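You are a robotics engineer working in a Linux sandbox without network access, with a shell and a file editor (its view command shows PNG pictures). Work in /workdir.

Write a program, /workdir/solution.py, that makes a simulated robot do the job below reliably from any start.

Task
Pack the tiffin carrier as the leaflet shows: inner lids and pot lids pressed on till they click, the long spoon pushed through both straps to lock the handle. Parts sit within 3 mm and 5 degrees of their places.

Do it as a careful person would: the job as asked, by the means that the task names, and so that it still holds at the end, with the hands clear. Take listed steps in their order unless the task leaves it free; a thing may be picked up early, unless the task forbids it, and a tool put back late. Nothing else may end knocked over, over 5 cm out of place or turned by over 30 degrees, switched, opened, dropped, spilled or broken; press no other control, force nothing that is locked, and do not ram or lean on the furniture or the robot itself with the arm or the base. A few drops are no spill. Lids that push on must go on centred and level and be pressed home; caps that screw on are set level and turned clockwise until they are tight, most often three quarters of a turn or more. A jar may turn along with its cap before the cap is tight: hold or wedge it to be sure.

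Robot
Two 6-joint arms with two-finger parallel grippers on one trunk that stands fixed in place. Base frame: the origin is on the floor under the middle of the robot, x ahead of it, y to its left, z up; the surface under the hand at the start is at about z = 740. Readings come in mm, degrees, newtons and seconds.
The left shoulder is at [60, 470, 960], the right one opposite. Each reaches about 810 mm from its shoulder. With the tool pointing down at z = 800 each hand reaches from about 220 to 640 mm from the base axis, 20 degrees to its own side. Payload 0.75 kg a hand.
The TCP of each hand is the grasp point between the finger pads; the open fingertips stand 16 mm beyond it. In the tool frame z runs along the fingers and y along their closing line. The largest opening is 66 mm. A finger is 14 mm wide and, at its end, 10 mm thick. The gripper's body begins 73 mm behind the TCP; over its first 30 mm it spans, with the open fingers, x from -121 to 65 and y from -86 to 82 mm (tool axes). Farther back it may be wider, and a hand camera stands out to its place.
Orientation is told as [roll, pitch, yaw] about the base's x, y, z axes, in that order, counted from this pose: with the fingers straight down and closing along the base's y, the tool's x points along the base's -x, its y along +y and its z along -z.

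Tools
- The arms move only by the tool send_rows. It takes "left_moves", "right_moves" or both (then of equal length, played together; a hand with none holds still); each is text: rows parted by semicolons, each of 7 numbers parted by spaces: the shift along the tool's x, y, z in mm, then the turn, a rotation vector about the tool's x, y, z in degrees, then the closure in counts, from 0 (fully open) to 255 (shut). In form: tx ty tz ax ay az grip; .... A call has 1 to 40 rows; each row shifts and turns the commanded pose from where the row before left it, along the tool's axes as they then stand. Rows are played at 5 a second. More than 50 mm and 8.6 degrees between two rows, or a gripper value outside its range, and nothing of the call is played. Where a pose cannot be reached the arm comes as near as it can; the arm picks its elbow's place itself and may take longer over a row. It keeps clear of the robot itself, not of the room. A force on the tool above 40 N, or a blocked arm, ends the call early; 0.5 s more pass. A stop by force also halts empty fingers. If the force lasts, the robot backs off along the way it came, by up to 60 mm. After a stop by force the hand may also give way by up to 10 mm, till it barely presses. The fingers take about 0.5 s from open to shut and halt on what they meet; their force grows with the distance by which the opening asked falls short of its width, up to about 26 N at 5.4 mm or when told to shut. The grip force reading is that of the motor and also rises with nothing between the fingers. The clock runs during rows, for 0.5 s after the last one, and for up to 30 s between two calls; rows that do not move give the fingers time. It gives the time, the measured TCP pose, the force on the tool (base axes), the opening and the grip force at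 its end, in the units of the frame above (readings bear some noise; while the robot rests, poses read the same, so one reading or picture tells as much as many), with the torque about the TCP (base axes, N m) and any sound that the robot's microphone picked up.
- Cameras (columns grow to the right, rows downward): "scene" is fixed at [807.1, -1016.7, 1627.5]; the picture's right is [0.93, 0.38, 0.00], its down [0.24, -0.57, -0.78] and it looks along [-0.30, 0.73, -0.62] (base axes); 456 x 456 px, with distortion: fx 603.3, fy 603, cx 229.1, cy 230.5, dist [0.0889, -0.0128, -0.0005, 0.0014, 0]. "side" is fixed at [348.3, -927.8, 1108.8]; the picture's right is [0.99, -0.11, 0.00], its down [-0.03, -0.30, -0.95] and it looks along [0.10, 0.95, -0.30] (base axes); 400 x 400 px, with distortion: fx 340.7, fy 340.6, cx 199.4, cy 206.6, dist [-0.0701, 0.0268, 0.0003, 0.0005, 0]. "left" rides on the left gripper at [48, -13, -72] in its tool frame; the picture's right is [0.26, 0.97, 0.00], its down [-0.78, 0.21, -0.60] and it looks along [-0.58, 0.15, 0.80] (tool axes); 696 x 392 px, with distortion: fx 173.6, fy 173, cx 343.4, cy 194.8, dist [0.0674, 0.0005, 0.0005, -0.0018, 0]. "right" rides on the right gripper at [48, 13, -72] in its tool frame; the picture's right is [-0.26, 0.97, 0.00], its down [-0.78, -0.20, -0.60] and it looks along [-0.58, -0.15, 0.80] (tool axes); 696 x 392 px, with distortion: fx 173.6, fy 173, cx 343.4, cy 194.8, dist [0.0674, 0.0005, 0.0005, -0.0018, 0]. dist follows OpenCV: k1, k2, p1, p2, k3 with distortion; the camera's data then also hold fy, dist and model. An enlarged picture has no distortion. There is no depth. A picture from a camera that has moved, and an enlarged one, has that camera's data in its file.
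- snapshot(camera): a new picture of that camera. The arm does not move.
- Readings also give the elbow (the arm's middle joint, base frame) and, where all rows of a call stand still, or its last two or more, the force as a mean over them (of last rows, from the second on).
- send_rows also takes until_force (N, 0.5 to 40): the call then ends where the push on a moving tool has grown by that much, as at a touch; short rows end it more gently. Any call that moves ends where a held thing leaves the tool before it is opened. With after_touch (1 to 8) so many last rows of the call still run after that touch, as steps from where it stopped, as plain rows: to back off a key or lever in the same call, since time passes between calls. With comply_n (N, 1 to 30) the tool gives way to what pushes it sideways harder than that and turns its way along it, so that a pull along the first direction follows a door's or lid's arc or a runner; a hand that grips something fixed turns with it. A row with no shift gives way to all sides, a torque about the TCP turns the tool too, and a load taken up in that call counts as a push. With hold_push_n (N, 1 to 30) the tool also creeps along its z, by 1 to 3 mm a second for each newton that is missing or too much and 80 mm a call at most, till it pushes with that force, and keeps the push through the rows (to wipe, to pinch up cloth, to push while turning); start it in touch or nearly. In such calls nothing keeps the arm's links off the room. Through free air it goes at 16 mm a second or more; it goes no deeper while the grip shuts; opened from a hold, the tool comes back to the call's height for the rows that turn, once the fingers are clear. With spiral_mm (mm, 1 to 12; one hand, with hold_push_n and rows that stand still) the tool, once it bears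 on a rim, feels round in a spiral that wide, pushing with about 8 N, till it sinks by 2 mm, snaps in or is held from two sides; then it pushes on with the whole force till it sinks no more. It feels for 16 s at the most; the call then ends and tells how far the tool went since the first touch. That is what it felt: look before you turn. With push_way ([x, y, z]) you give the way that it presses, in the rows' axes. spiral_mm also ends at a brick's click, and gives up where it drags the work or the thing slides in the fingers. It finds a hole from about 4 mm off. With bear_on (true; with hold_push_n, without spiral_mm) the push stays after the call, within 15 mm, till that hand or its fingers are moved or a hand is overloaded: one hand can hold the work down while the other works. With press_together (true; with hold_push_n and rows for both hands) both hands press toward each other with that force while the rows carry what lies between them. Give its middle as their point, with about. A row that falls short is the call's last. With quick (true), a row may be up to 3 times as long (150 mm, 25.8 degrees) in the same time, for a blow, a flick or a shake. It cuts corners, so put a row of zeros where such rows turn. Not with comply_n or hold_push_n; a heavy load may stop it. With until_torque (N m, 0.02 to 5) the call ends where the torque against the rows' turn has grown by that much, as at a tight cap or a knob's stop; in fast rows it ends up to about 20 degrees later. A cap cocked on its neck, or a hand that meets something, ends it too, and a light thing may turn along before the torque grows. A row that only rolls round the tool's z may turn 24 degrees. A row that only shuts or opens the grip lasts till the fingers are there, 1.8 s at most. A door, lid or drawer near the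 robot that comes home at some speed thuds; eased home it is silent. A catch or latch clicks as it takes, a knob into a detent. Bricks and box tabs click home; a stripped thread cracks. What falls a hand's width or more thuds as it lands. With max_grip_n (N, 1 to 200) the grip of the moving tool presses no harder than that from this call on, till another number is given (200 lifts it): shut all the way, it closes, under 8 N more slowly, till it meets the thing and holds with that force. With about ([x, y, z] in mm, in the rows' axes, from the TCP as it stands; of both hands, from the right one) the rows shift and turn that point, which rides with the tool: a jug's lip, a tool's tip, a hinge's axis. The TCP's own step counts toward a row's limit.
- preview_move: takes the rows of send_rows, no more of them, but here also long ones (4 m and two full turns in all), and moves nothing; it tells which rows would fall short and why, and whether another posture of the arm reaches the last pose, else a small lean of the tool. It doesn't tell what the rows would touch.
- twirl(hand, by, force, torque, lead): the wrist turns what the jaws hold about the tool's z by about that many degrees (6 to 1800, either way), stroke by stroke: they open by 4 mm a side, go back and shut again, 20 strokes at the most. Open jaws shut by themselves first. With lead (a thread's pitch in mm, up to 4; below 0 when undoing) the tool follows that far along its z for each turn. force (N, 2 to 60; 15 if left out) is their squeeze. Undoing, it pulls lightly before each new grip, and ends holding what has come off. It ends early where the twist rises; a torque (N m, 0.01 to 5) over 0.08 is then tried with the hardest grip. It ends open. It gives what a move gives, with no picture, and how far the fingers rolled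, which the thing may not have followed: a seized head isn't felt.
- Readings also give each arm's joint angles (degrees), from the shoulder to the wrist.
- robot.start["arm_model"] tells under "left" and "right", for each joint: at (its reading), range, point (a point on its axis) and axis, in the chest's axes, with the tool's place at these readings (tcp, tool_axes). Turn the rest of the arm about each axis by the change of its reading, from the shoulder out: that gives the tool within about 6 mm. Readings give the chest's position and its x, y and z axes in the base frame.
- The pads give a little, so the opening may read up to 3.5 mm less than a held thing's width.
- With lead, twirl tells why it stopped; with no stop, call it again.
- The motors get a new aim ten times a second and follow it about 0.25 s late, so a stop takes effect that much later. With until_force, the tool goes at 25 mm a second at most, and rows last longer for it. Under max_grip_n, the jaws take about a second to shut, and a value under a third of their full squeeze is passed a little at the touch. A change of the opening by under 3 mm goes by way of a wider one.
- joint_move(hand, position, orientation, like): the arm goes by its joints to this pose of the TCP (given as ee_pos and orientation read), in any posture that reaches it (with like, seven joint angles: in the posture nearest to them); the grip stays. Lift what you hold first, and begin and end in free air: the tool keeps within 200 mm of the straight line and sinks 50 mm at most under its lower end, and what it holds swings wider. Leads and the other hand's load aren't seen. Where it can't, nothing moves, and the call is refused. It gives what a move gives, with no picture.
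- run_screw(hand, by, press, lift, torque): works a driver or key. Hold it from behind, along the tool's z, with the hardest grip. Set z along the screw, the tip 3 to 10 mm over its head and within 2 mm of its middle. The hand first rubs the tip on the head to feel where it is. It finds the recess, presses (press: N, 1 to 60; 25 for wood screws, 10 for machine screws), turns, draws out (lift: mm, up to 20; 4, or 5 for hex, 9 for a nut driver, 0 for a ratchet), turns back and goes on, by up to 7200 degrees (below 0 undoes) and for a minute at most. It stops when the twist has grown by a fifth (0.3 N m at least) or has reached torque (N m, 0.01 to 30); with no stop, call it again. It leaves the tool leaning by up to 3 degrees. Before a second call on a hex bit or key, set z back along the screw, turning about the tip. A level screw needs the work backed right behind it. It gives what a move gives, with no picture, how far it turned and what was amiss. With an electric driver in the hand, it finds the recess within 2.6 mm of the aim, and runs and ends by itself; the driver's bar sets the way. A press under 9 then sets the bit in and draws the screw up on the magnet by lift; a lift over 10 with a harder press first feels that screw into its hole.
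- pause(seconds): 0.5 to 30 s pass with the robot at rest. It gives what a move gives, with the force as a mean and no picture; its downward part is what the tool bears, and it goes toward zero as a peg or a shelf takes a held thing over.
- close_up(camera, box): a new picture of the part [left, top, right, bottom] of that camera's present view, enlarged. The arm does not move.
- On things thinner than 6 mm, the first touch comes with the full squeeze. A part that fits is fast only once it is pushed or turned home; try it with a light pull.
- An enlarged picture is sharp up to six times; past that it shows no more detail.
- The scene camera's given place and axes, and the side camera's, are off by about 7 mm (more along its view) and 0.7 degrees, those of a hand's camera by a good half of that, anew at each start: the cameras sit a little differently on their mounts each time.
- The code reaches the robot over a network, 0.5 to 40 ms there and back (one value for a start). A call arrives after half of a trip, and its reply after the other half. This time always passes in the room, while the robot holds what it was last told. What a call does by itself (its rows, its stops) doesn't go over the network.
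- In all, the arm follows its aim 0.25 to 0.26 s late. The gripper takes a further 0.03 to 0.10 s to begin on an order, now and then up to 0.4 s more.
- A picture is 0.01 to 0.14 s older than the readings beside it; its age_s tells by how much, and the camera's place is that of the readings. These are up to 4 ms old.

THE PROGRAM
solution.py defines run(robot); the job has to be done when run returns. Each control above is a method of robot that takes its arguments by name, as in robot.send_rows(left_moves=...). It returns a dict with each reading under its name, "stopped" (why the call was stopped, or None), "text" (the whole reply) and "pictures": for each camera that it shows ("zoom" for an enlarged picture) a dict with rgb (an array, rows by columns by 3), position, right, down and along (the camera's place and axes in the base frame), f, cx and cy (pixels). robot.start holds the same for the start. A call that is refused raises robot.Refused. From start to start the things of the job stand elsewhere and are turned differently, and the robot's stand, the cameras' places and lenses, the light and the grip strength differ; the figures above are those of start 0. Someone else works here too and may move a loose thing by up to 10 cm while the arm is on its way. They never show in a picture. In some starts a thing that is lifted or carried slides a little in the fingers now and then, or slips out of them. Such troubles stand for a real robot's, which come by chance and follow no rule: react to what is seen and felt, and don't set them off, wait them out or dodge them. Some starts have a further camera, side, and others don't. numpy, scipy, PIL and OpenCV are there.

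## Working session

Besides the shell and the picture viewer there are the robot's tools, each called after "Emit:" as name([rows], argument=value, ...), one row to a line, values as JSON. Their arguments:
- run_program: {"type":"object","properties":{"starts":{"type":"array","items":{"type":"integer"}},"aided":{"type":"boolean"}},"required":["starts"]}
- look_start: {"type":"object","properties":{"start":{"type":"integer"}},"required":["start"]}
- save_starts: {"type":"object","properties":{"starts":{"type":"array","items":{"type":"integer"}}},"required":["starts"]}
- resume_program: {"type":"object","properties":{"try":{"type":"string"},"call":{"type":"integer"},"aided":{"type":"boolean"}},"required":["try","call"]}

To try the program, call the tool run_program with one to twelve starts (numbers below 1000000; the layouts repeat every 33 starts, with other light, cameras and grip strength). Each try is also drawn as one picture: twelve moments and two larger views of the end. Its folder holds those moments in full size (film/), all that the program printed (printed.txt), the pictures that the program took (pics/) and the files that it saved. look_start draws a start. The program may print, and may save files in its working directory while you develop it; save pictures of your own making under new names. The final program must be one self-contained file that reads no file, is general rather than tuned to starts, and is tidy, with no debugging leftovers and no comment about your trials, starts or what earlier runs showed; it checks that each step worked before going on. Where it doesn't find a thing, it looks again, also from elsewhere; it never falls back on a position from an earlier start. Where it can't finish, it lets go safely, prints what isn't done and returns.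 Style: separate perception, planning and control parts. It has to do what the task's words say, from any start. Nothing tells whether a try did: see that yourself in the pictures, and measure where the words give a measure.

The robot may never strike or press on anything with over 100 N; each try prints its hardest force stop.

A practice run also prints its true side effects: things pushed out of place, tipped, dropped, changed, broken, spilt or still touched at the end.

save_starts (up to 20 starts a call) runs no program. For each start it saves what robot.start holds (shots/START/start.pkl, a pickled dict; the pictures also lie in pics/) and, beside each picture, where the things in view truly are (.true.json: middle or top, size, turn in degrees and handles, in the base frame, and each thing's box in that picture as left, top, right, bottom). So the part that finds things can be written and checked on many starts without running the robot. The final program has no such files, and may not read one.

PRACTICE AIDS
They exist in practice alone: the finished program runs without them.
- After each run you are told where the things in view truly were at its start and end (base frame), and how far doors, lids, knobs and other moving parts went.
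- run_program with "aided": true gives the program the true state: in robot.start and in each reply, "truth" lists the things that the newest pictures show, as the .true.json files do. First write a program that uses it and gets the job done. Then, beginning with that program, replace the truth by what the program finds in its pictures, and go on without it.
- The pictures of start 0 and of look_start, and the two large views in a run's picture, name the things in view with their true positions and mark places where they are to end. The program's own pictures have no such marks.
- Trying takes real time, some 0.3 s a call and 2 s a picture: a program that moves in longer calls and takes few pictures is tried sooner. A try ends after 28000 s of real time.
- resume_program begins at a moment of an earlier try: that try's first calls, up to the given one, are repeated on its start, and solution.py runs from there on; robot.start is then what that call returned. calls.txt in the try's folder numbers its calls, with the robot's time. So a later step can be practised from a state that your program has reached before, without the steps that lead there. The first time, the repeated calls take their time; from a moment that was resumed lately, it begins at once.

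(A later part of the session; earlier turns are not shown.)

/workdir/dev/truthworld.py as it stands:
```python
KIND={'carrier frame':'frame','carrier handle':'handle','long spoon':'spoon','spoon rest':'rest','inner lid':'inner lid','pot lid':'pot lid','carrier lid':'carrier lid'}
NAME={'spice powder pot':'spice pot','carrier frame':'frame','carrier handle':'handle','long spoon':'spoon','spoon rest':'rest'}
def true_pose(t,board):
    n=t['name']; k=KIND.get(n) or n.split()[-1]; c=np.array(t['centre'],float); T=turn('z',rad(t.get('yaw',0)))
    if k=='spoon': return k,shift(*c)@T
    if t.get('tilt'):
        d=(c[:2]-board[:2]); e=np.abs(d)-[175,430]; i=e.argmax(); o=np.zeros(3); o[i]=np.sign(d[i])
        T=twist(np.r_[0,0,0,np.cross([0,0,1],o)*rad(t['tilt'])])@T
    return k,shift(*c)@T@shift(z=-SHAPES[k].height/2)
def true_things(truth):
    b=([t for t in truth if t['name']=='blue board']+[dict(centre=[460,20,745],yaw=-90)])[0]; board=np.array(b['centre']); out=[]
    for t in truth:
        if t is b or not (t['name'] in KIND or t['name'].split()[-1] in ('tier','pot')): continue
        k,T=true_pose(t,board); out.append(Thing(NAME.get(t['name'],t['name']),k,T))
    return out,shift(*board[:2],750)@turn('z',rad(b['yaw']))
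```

```bash
cd /workdir; ls; wc -l src/*; cat dev/build.sh; ls dev
```

```text
dev
log.txt
pics
runs
shots
solution.py
src
src_023
src_026
src_028
src_030
src_031
src_033
src_035
start0
   218 src/a_geometry.py
   355 src/b_things.py
   326 src/c_perception.py
   442 src/d_finding.py
   495 src/e_planning.py
   164 src/f_control.py
   562 src/g_job.py
  2562 total
#!/bin/bash
cd /workdir; cat src/[a-g]_*.py > solution.py
if [ "$1" = dev ]; then head -2 dev/truthworld.py >> solution.py; cat dev/logger.py $2 >> solution.py; fi
python3 -c "exec(open('solution.py').read())"
build.sh
c1.py
c2.py
cal1.pkl
cal1.py
cal2.pkl
cal2.py
calib.pkl
data.py
det0.pkl
det0.py
det1.py
drops.py
drops_spoon.py
e1.py
e10.py
e2.py
e3.py
e4.py
e5.py
e6.py
e7.py
e8.py
e9.py
ed.py
ev.py
ev2.py
fing2.pkl
fing2.py
fing3.py
fing4.py
finger.pkl
fingerfit.py
fit0.py
fric.py
fric2.py
insp.py
kin0.py
lag.py
lag2.py
layouts.py
lg.sh
logger.py
maps.py
mont.py
plan2.py
plan_test.py
prof.py
pv.py
rect.py
rel.py
rep.py
route_test.py
routes.py
show.py
sp.py
stiff.py
tab.py
truthworld.py
xlib.py
```

```bash
cd /workdir; cat src/g_job.py
```

```text
# ======================================================================================
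# Control: the job
# ======================================================================================

# The right hand's x, y, z, heading, tilt and lean (degrees); the left hand mirrors them.
PARKED = (310, -375, 1140, 65, 46, 0)
LOOKOUTS = [(320, -420, 1060, 0, 10, 0), (430, -430, 1060, 75, 20, 0), (520, -330, 1060, 60, 10, -15),
            (420, -170, 1060, 70, 25, 0), (330, -150, 1060, 0, 25, 0), (400, -200, 1060, -60, 0, 0),
            (500, -380, 1060, -40, 0, 20), (290, -330, 1080, 20, 0, -15)]
ATTEMPTS = 12
SWINGS = rad([5, 10, 15, 20])
SELF_CENTRING = ("carrier lid", "handle", "spoon")
# Where to try again, in the frame's axes, when a thing doesn't go in.
NUDGES = np.array([(0, 0), (0, 0), (1.5, 0.8), (-1.5, -0.8), (-0.8, 1.5), (0.8, -1.5)])


def lookout(side, x, y, z, heading, tilt, lean):
    mirror = 1 if side == "right" else -1
    return shift(x, mirror * y, z) @ tool(*rad([mirror * heading, tilt, mirror * lean]))


class Hold:
    """A thing in a hand; `inside` is its pose in the tool's axes."""

    def __init__(self, arm, thing, grasp):
        self.arm, self.thing, self.grasp = arm, thing, grasp
        self.inside, self.taken_from = inv(arm.pose) @ thing.pose, thing.pose

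    @property
    def firm(self):
        return self.grasp.widths[0] < self.arm.width < self.grasp.widths[1]

    @property
    def pose(self):
        return self.arm.pose @ self.inside

    def cloud(self):
        return apply(self.pose, self.thing.shape.cloud)

    def check(self):
        if not self.firm:
            raise Mishap(f"the {self.thing.name} is not in the fingers")

    def slips(self, hand):
        """Poses into which the thing may have swung about the fingers' closing line, drooped and slid, or swung round."""
        pinch, closing = apply(hand, [0, 0, 8]), hand[:3, 1]
        droop = unit(np.cross(UP, self.thing.place - pinch))
        ways = [(closing, 0), (-closing, 0), (droop, 0), (droop, 5)] + [(2 * UP, 0), (-2 * UP, 0)] * (not self.grasp.seats)
        return [twist(np.r_[pinch - slide * UP, angle * axis]) @ shift(*-pinch) @ self.thing.pose
                for axis, slide in ways for angle in SWINGS]

    def see(self, table, views, watches=(), play=1.0):
        """Brings the pose in the hand up to date, given the `play` that it has there; tells whether that pose holds."""
        hand, spread = views[-1].tool(), np.repeat([1.5 * min(play, 1), 2 * play], 3)
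        self.thing.pose = hand @ self.inside
        target = table.see(views, self.thing, spread, inv(self.inside)[:3, 3], watches, self.slips(hand) if play else ())
        self.inside = inv(hand) @ self.thing.pose
        return not (play and target.absent)

    def aim(self, seat, planned):
        """The tool's pose that has the thing on a seat, turned as in a planned pose of the tool."""
        turned = planned @ self.inside
        if self.thing.shape.turns:
            goal = self.thing.shape.turned_like(seat, turned)
        else:
            goal = at(levelled(turned, seat), seat[:3, 3])
        return goal @ inv(self.inside)


class Job:
    def __init__(self, robot):
        self.link = Link(robot)
        self.arms = {side: Arm(self.link, side) for side in SHOULDER}
        self.steps, self.tried, self.reseated = leaflet(), [], 0
        self.table = self.scene = self.hold = None
        self.way_out = {side: [] for side in SHOULDER}

    @property
    def step(self):
        return self.steps[0]

    @property
    def seat(self):
        return seat_of(self.step, self.table.things)

    @property
    def vessel(self):
        return called(self.table.things, self.step.closes)

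    # ---- getting about ----

    def room(self):
        return Room(self.table.things, self.table.board, held=self.hold and self.hold.thing)

    def leave(self, arm):
        """Takes a hand back along the way by which it came close to something."""
        poses, self.way_out[arm.side] = self.way_out[arm.side], []
        if poses:
            arm.move(*poses, speed=12)

    def travel(self, arm, goal):
        self.leave(arm)
        load = (self.hold.thing.shape, self.hold.inside) if self.hold and self.hold.arm is arm else None
        poses = Router(self.room(), arm.side, arm.pose, goal, max(arm.width, 0), load).route()
        if poses is None:
            raise NoWay(f"there is no clear way for the {arm.side} hand")
        arm.move(*poses, speed=24 if load else 34)

    def park(self, arm):
        """Takes a hand out of the way, to where it watches the carrier."""
        parked = lookout(arm.side, *PARKED)
        self.leave(arm)
        try:
            if separation(arm.pose, parked)[0] > 30:
                self.travel(arm, parked)
        except NoWay:
            arm.move(shift(z=60) @ arm.pose, speed=6)
            self.travel(arm, parked)
        if arm.closure:
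            arm.grip(WIDE_OPEN)

    def take_hand(self, side):
        for arm in self.arms.values():
            if arm.side != side:
                self.park(arm)
        return self.arms[side]

    # ---- looking round ----

    def look_round(self, variant):
        """Pictures from high above the table; each variant takes them from other places."""
        views, aside = [], np.array([(0, 0, 0, 0, 0, 0), (25, 20, 0, 20, 0, 0), (15, -10, 0, -20, 5, 0)][variant])
        aside[2] = 40 * (self.step.kind in ("handle", "spoon"))
        for side in self.arms:
            arm, pictures, mounts = self.take_hand(side), [], []
            self.park(arm)
            for place in LOOKOUTS:
                arm.move(lookout(side, *(place + aside)))
                pictures.append(arm.snap())
                mounts.append(untwist(inv(self.link.tool(side) @ arm.model.told_mount) @ camera_pose(pictures[-1])))
            if self.table is None:
                arm.model.told_mount = arm.model.told_mount @ twist(np.median(mounts, axis=0))
            arm.move(lookout(side, *PARKED))
            views += [View(picture, arm.model, WIDE_OPEN) for picture in pictures]
        return views

    def survey(self):
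        """Finds everything, looking again from elsewhere while something is missing."""
        views, first = [], self.table is None
        for variant in range(3):
            views = views[-2 * len(LOOKOUTS):] + self.look_round(variant)
            if first:
                board = calibrate(views)
                self.table = Table(board.pose())
            missing = ["board"] if first and board.agreement < 0.55 else self.table.take_stock(views, self.step)
            if not missing:
                break
        if first and "board" not in missing:
            self.table.refine(views)
            picture = self.link.picture("scene", np.eye(4))
            self.scene = self.table.locate(Watch(picture, camera_pose(picture), views[-1:], doubt=3))
        return missing

    def watch(self, view, thing):
        """The idle hand's and the scene camera's pictures of a thing at the carrier, and of the hand that took a view of it."""
        idle, = (arm for arm in self.arms.values() if arm.model is not view.model)
        straps = self.table.frame.cloud()
        points = np.r_[thing.cloud(), straps[straps[:, 2] > self.seat[2, 3] - 110]]
        picture = idle.snap(points)
        views = [view, View(picture, idle.model, idle.width)]
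        return [Watch(picture, views[1].camera(), views), Watch(self.link.picture("scene", self.scene, points), self.scene, views)]

    def sight_carrier(self, views, thing, all_round=False):
        """Brings the carrier's pose up to date without the help of a thing at hand, or of a pot that moves with it.

        Returns the watches that show the carrier, if they are asked for or the hand's own views fail.
        """
        table, apart = self.table, [thing, *[self.vessel] * (thing.kind == "pot lid")]
        if not all_round and not table.see_carrier(views, *apart).absent:
            return []
        watches = [watch for watch in self.watch(views[-1], thing) if table.lines_up(watch, thing)]
        before = table.frame.pose
        if table.see_carrier(views, *apart).absent and not watches:
            raise Mishap("the carrier is not where it was")
        for watch in watches:
            watch.move(table.frame.pose @ inv(before))
        return watches

    # ---- taking and putting down ----

    def approach(self, thing, plan):
        """Brings the open hand close to a thing and looks at it."""
        arm, grasp, way, table = self.arms[plan.side], plan.grasp, plan.pick_way, self.table
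        planned = thing.pose
        self.leave(arm)
        arm.grip(grasp.free_at + 3 if thing.packed else grasp.open_to)
        self.travel(arm, shift(*way[0]) @ plan.pick)
        self.way_out[arm.side] = [arm.pose]
        lean = 0.5 if lean_of(thing.pose) < rad(2) or thing.kind == "spoon" else 3.0
        views, leeway = [], thing.shape.leeway(4, 2, lean, 2)
        if thing.packed:
            self.sight_carrier([arm.look()], thing)
        else:
            if len(self.tried) == 1 and table.gone(arm.look(), thing.place, 150):
                raise Mishap("something has been moved")
            views.append(arm.look(thing.cloud()))
            if table.see(views, thing, leeway).absent:
                raise Mishap(f"the {thing.name} is not where it was")
        closer = shifted(followed(plan.pick, planned, thing.pose)[None], [*(w for w in way[1:-1] if norm(w) > 32), 30 * unit(way[-2])])[0]
        self.way_out[arm.side] = [*closer[::-1], *self.way_out[arm.side]]
        arm.move(*closer, speed=10)
        if not thing.packed and not table.see([*views, arm.look(thing.cloud())], thing, leeway).found:
            raise Mishap(f"the {thing.name} is not where it was")

    def pick(self, thing, plan, planned):
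        """Grasps a thing, which had the `planned` pose when the plan was made."""
        arm, grasping = self.arms[plan.side], followed(plan.pick, planned, thing.pose)
        arm.glide(self.room().grounded(grasping[None])[0], unit(plan.pick_way[-2]), (22, 14, 8, 4, 0))
        arm.grip(0)
        self.hold = Hold(arm, thing, plan.grasp)
        self.hold.check()

    def lift(self):
        """Lifts the held thing a little, and sets it back if it doesn't rise or hangs askew; tells whether it is still held."""
        hold, arm = self.hold, self.hold.arm
        begun, grasped = arm.pose, hold.inside
        self.way_out[arm.side] = [shift(z=LIFT) @ begun]
        for height, speed in ((14, 4), (LIFT, 8)):
            arm.move(shift(z=height) @ begun, speed=speed)
            hold.check()
        risen = hold.see(self.table, [arm.look(hold.cloud())], play=2) and arm.pose[2, 3] > begun[2, 3] + LIFT / 2
        if not risen or lean_of(inv(grasped) @ hold.inside) > rad(11 + 4 * (len(self.tried) - 1)):
            arm.move(begun, speed=6)
            self.release(hold.taken_from)
            return False
        self.way_out[arm.side] = []
        return True

    def carry(self, seat, ways, plan):
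        """Carries the held thing to the start of a way to its seat; returns the tool's pose there and the way."""
        hold, arm = self.hold, self.hold.arm
        options = place_options(self.room(), arm.side, seat, hold.thing, inv(hold.inside), hold.grasp.free_at, ways)
        best = np.argmax(options.ratings - 0.5 * np.abs(inverse(arm.side, options.poses)[:, 5] - arm.joints[5]))
        place, way = options.poses[best], options.ways[best]
        if options.ratings[best] < UNREACHABLE / 2:
            place, way = hold.aim(seat, plan.place), plan.place_way
        self.travel(arm, shift(*way[0]) @ place)
        hold.check()
        self.way_out[arm.side] = [arm.pose]
        return place, way

    def release(self, seat=None):
        """Opens the fingers; what they held then lies level with the seat, if it has one."""
        hold, self.hold = self.hold, None
        if seat is not None:
            hold.thing.pose = settled(hold.pose, hold.thing.shape.turned_like(seat, hold.pose))
        hold.arm.relax()
        hold.arm.grip(hold.grasp.free_at)

    def put_down(self, spot, plan):
        hold, arm = self.hold, self.hold.arm
        place, way = self.carry(spot, [FROM_ABOVE], plan)
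        hold.see(self.table, [arm.look(hold.cloud())])
        place = hold.aim(spot, place)
        arm.move(shift(z=12) @ place, speed=10)
        arm.glide(place, UP, (8, 4))
        arm.bear(place, 4)
        self.release(spot)
        if hold.thing.kind == "fallen handle":
            hold.thing.kind, hold.thing.pose = "handle", settled(hold.pose @ HANDLE_FALLEN @ inv(HANDLE_TIPPED), self.table.board)
            self.way_out[arm.side] = [arm.pose @ shift(z=-55)]
        self.leave(arm)

    # ---- packing ----

    def align(self, place, all_round=False, play=1.0):
        """Looks at the held thing and the carrier; returns the tool's pose that seats the thing."""
        hold, arm, table, vessel = self.hold, self.hold.arm, self.table, self.vessel
        hold.check()
        hold.thing.pose = hold.pose
        views = [arm.look(), arm.look(np.r_[hold.cloud(), apply(self.seat, hold.thing.shape.cloud)])]
        if not hold.see(table, views, self.sight_carrier(views, hold.thing, all_round), play):
            raise Mishap(f"the {hold.thing.name} does not show as it was held")
        if vessel and not vessel.closed:
            table.see(views, vessel, vessel.shape.leeway(1.5, 0.3, 0.2, 0))
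        return hold.aim(self.seat, place)

    def enter(self, place, way):
        """Brings the held thing in between the straps, till it is over its seat."""
        arm, over = self.hold.arm, way[0][2] * UP
        near = over + 35 * unit(way[0] - over)
        if self.step.kind != "handle":
            arm.move(shift(*near) @ place, speed=12)
            place = self.align(place, all_round=True)
            arm.move(shift(*near) @ place)
        self.way_out[arm.side] = [shift(*over) @ place, shift(*way[0]) @ place]
        arm.move(shift(*over) @ place, speed=4)
        return place

    def lower(self, place, way):
        """Lowers the held thing onto its seat; where it doesn't go in, the hand rises and tries a little aside."""
        arm = self.hold.arm
        closing = self.vessel is not None and not self.vessel.closed
        put = self.slip_on if self.step.kind == "handle" else self.press_home if closing else self.set_down
        hover = 11 + (STRAP_TOP - self.step.seat[2, 3] if self.step.kind == "handle" else 4)
        for nudge in NUDGES:
            self.way_out[arm.side] = [shift(z=way[0][2]) @ place, shift(*way[0]) @ place]
            if arm.pose[2, 3] < place[2, 3] + hover - 4:
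                arm.move(at(arm.pose, [*arm.pose[:2, 3], place[2, 3] + hover]), speed=4)
            arm.move(shift(z=hover) @ place, speed=6)
            place = self.align(place, all_round=True)
            if put(shift(*self.table.frame.pose[:3, :2] @ nudge) @ place):
                return
        raise Mishap(f"the {self.step.name} doesn't go in")

    def set_down(self, goal):
        """Sets the held thing down, again while it lands beside the goal; tells whether it got all the way down."""
        hold, arm, aim = self.hold, self.hold.arm, goal
        for again in range(4):
            if again:
                arm.move(shift(z=13) @ aim, speed=4)
            arm.glide(aim, UP, (10, 7, 4))
            arm.bear(aim, 2.5)
            miss = (hold.pose - goal @ hold.inside)[:3, 3]
            if norm(miss[:2]) < 0.9:
                break
            aim = shift(*np.clip(-0.4 * miss[:2], -1, 1)) @ aim
        hold.check()
        return miss[2] < 7

    def press_home(self, goal):
        """Presses ever harder on the held lid; tells whether it clicked. A pot that was pushed aside is set right."""
        arm, self.link.sounds = self.hold.arm, ""
        try:
            arm.glide(goal, UP, (11, 8, 5))
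            for force in (5, 9, 13, 17):
                if "snap" not in self.link.sounds:
                    arm.bear(goal, force)
        finally:
            self.vessel.closed = "snap" in self.link.sounds
        arm.relax()
        if self.vessel.closed and self.step.kind == "pot lid":
            goal = self.align(goal)
            if 1.2 < norm((arm.pose - goal)[:2, 3]) < 5:
                arm.move(shift(z=13) @ arm.pose, speed=4)
                self.set_down(self.align(goal))
        return self.vessel.closed

    def slip_on(self, goal):
        """Lowers the handle over the straps; tells whether it got down. While it rests on them, it is drawn lightly to and fro."""
        arm, top, along = self.hold.arm, STRAP_TOP - self.step.seat[2, 3], self.table.frame.pose[:3, 0]
        arm.glide(goal, UP, top + np.array([8, 5, 2.5]))
        for sweep in (0, 0, 1.5, 3, 1.5, 0, -1.5, -3, -4.5, -2, 0, 2, 4.5):
            arm.bear(shift(*sweep * along + (top - 6) * UP) @ goal)
            if arm.pose[2, 3] < goal[2, 3] + top - 3.5:
                break
        return arm.sink(shift(*sweep * along / 2) @ goal, top - 9) < 7

    def thread(self, place, way):
        """Pushes the spoon through the straps, aiming anew before each hole. One that hangs in the near hole is raised first."""
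        arm, back = self.hold.arm, unit(way[0])
        hole, bowl = apply(self.table.frame.pose, [STRAP_AT, 0, STRAP_HOLE]), apply(self.hold.pose, [SPOON_BOWL, 0, 0])
        if self.hold.thing.shape.lean(inv(self.seat) @ self.hold.pose) > rad(6):
            arm.move(shift(*back * (norm(bowl - hole) + STRAP_AT - SPOON_HOME - SPOON_BOWL)) @ place, speed=4)
        self.way_out[arm.side] = [shift(*way[0]) @ place]
        for strap in (STRAP_AT, -STRAP_AT):
            if (arm.pose - place)[:3, 3] @ back > strap - SPOON_HOME - SPOON_TIP - 6:
                place = self.pierce(place, back, strap)
        arm.glide(shift(z=-1) @ place, back, (5, 3))
        for distance in (1.5, 0.5, 0, -0.7, -1.4, -2):
            if (arm.pose - place)[:3, 3] @ back > 0.6:
                arm.glide(shift(z=-1) @ place, back, [distance])
        self.way_out[arm.side] = [shift(z=60) @ place]

    def pierce(self, place, back, strap):
        """Passes the spoon's tip through the hole of the strap that stands so far from the frame's middle.

        Between the straps the shaft shows badly, so there its pose in the hand is only looked at again after a miss.
        """
        arm, touch, begun = self.hold.arm, strap + 1.5 - SPOON_HOME - SPOON_TIP, self.table.frame.place
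        pushes = [(12, 9, 6, 2), (-2, -6), (-11,)] + [(-17, -23)] * (strap > 0)
        for again, nudge in enumerate(1.5 * NUDGES):
            arm.move(shift(*back * (touch + 20)) @ place, speed=6)
            arm.glide(place, back, [touch + 15])
            place = self.align(place, all_round=True, play=1 if again or strap > 0 else 0)
            if norm(self.table.frame.place - begun) > 16:
                break
            if self.slides_in(shift(*self.table.frame.pose[:3, 1:3] @ nudge + back * touch) @ place, back, pushes):
                return place
        raise Mishap("the spoon doesn't go through the strap")

    def slides_in(self, touching, back, pushes):
        """Pushes the spoon on past the pose in which it would touch a strap, unless the carrier gives way or holds it up."""
        arm, spoon, handle = self.hold.arm, self.hold.thing, called(self.table.things, "handle")
        before, marks = self.watch(arm.look(), spoon), apply(handle.pose, handle.shape.edges[:, :3])
        for distances in pushes:
            arm.glide(touching, back, distances)
            held_up = (arm.pose - touching)[:3, 3] @ back - distances[-1]
            if max(held_up - 1, 0) + gone_along(before, self.watch(arm.look(), spoon), marks, -back) > 2.7:
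                return False
        return True

    def insert(self, plan, again):
        """Brings the held thing to its seat, or sets it there again, and lets go of it."""
        thing, way = self.hold.thing, plan.pick_way
        if again:
            place = self.hold.aim(self.seat, plan.pick)
        else:
            place, way = self.carry(self.seat, entry_ways(self.step, self.table.frame.pose), plan)
            place = self.align(place, all_round=self.step.kind == "spoon")
        if self.step.kind == "spoon":
            self.thread(place, way)
        else:
            self.lower(place if again else self.enter(place, way), way)
        thing.name, thing.packed = self.step.name, True
        self.release(self.seat)

    def sits(self, thing, arm):
        """Looks at the step's thing on the carrier; tells whether it sits as it should, more leniently each time."""
        table, vessel = self.table, self.vessel
        if thing.kind == "spoon":
            self.travel(arm, side_view(self.room(), arm.side, table.frame.pose))
        closed = vessel is not None and vessel.closed
        views, leeway = [arm.look(), arm.look(thing.cloud())], thing.shape.leeway(3, *((0.7, 0.3) if closed else (2, 2)), 2)
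        target = table.see(views, thing, leeway, watches=self.sight_carrier(views, thing, all_round=True))
        if closed and thing.kind == "inner lid":
            thing.pose = settled(vessel.pose, self.seat)
            return True
        if target.absent or not (target.found or thing.kind in SELF_CENTRING):
            raise Mishap(f"the {thing.name} does not show on the carrier")
        off = inv(self.seat) @ thing.pose
        if abs(off[2, 3]) > 5 or thing.shape.lean(off) > rad(6 if thing.kind == "spoon" else 3.5):
            return False
        if thing.kind != "handle":
            thing.pose = settled(thing.pose, thing.shape.turned_like(self.seat, thing.pose))
        if closed:
            vessel.pose = settled(thing.pose, vessel.pose)
        slack = self.step.slack + 0.08 * self.reseated**2
        return stray_of(self.step, table.things) < slack and closed == (vessel is not None)

    def attempt(self):
        """Brings the step's thing one transfer nearer to its seat; tells whether it sits there."""
        step, things, board = self.step, self.table.things, self.table.board
        thing = called(things, step.name) or thing_for(step, things)
        if thing is None:
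            raise Mishap(f"the {step.name} was not found")
        transfer = (not thing.packed and clearing(things, board, self.steps)) or transfer_for(step, thing, things, board, self.tried)
        thing, plan = transfer.thing, transfer.plan
        if plan.side is None:
            raise Mishap(f"no hand can bring the {step.name} to its place")
        self.tried.append((plan.side, plan.grasp))
        arm, planned, seen_from_aside = self.take_hand(plan.side), thing.pose, thing.kind == "spoon"
        if thing.packed and seen_from_aside and self.sits(thing, arm):
            return True
        self.approach(thing, plan)
        if thing.packed and not seen_from_aside and self.sits(thing, arm):
            return True
        again, thing.packed = thing.packed, False
        self.reseated += again
        self.pick(thing, plan, planned)
        if not again and not self.lift():
            return False
        if transfer.spot is not None:
            self.put_down(transfer.spot, plan)
            self.tried.pop()
            return False
        self.insert(plan, again)
        arm.move(self.way_out[arm.side].pop(0), speed=8)
        return self.sits(thing, arm)

    # ---- setbacks and the whole ----

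    def set_free(self, seat):
        """Lowers the held thing straight down till it is borne, and opens the fingers."""
        hold = self.hold
        height = hold.pose[2, 3] - seat[2, 3]
        hold.arm.sink(shift(z=-height) @ hold.arm.pose, height)
        self.release(seat)

    def put_aside(self):
        """Puts the held thing on the first safe spot to which there is a way."""
        hold = self.hold
        self.leave(hold.arm)
        hold.thing.pose = hold.pose
        planner = Planner(self.table.things, self.table.board, hold.thing)
        for transfer in planner.safe_spots(hold.arm.side, hold.grasp, hold.arm.pose, hold.taken_from[:3, 3]):
            with suppress(NoWay):
                return self.put_down(transfer.spot, transfer.plan)
        raise Mishap(f"there is no free spot for the {hold.thing.name}")

    def let_go(self):
        """Puts down what is still held, on its seat if it is there already, and takes the hands out of the way."""
        hold = self.hold
        if hold and not hold.firm:
            self.release()
        elif hold and (separation(hold.pose, self.seat)[0] < 8 or (self.vessel and self.vessel.closed)):
            hold.thing.name, hold.thing.packed = self.step.name, True
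            self.set_free(self.seat)
        elif hold:
            self.put_aside()
        for arm in self.arms.values():
            self.park(arm)

    def pack(self):
        """Does the step at hand; after a mishap it puts down what it holds and looks round anew."""
        lost, self.tried, self.reseated = False, [], 0
        thing = called(self.table.things, self.step.name)
        if thing and thing.closed and stray_of(self.step, self.table.things) < 2.2:
            return True
        for _ in range(ATTEMPTS):
            try:
                if lost:
                    self.let_go()
                    self.survey()
                    lost = False
                if self.attempt():
                    return True
            except Exception as mishap:
                print(f"{self.step.name}: {mishap}")
                lost = True
        return False

    def withdraw(self):
        """Ends with the hands empty and clear."""
        for last_resort in (False, False, True):
            try:
                if last_resort and self.hold:
                    self.set_free(self.table.board)
                return self.let_go()
            except Exception as mishap:
                print(mishap)

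    def begin(self):
        """Takes the hands away from the walls and then up over the frame, and finds the things."""
        for _ in range(3):
            try:
                for arm in self.arms.values():
                    x, y, z = np.clip(arm.pose[:3, 3], [0, -400, 0], [np.inf, 400, np.inf])
                    arm.move(at(arm.pose, [x, y, z]), at(arm.pose, [x, y, max(z, 1075)]), lookout(arm.side, *PARKED))
                self.table = None
                if not {"board", "frame"} & set(self.survey()):
                    return
            except Mishap as mishap:
                print(mishap)
        raise Mishap("the board and the frame were not found")

    def run(self):
        self.begin()
        while self.steps and self.pack():
            self.steps.pop(0)
        self.withdraw()


def run(robot):
    job = Job(robot)
    try:
        job.run()
    except Exception as mishap:
        print(mishap)
    print("Not packed: " + ", ".join(dict.fromkeys(step.name for step in job.steps)) if job.steps else "The carrier is packed.")
```

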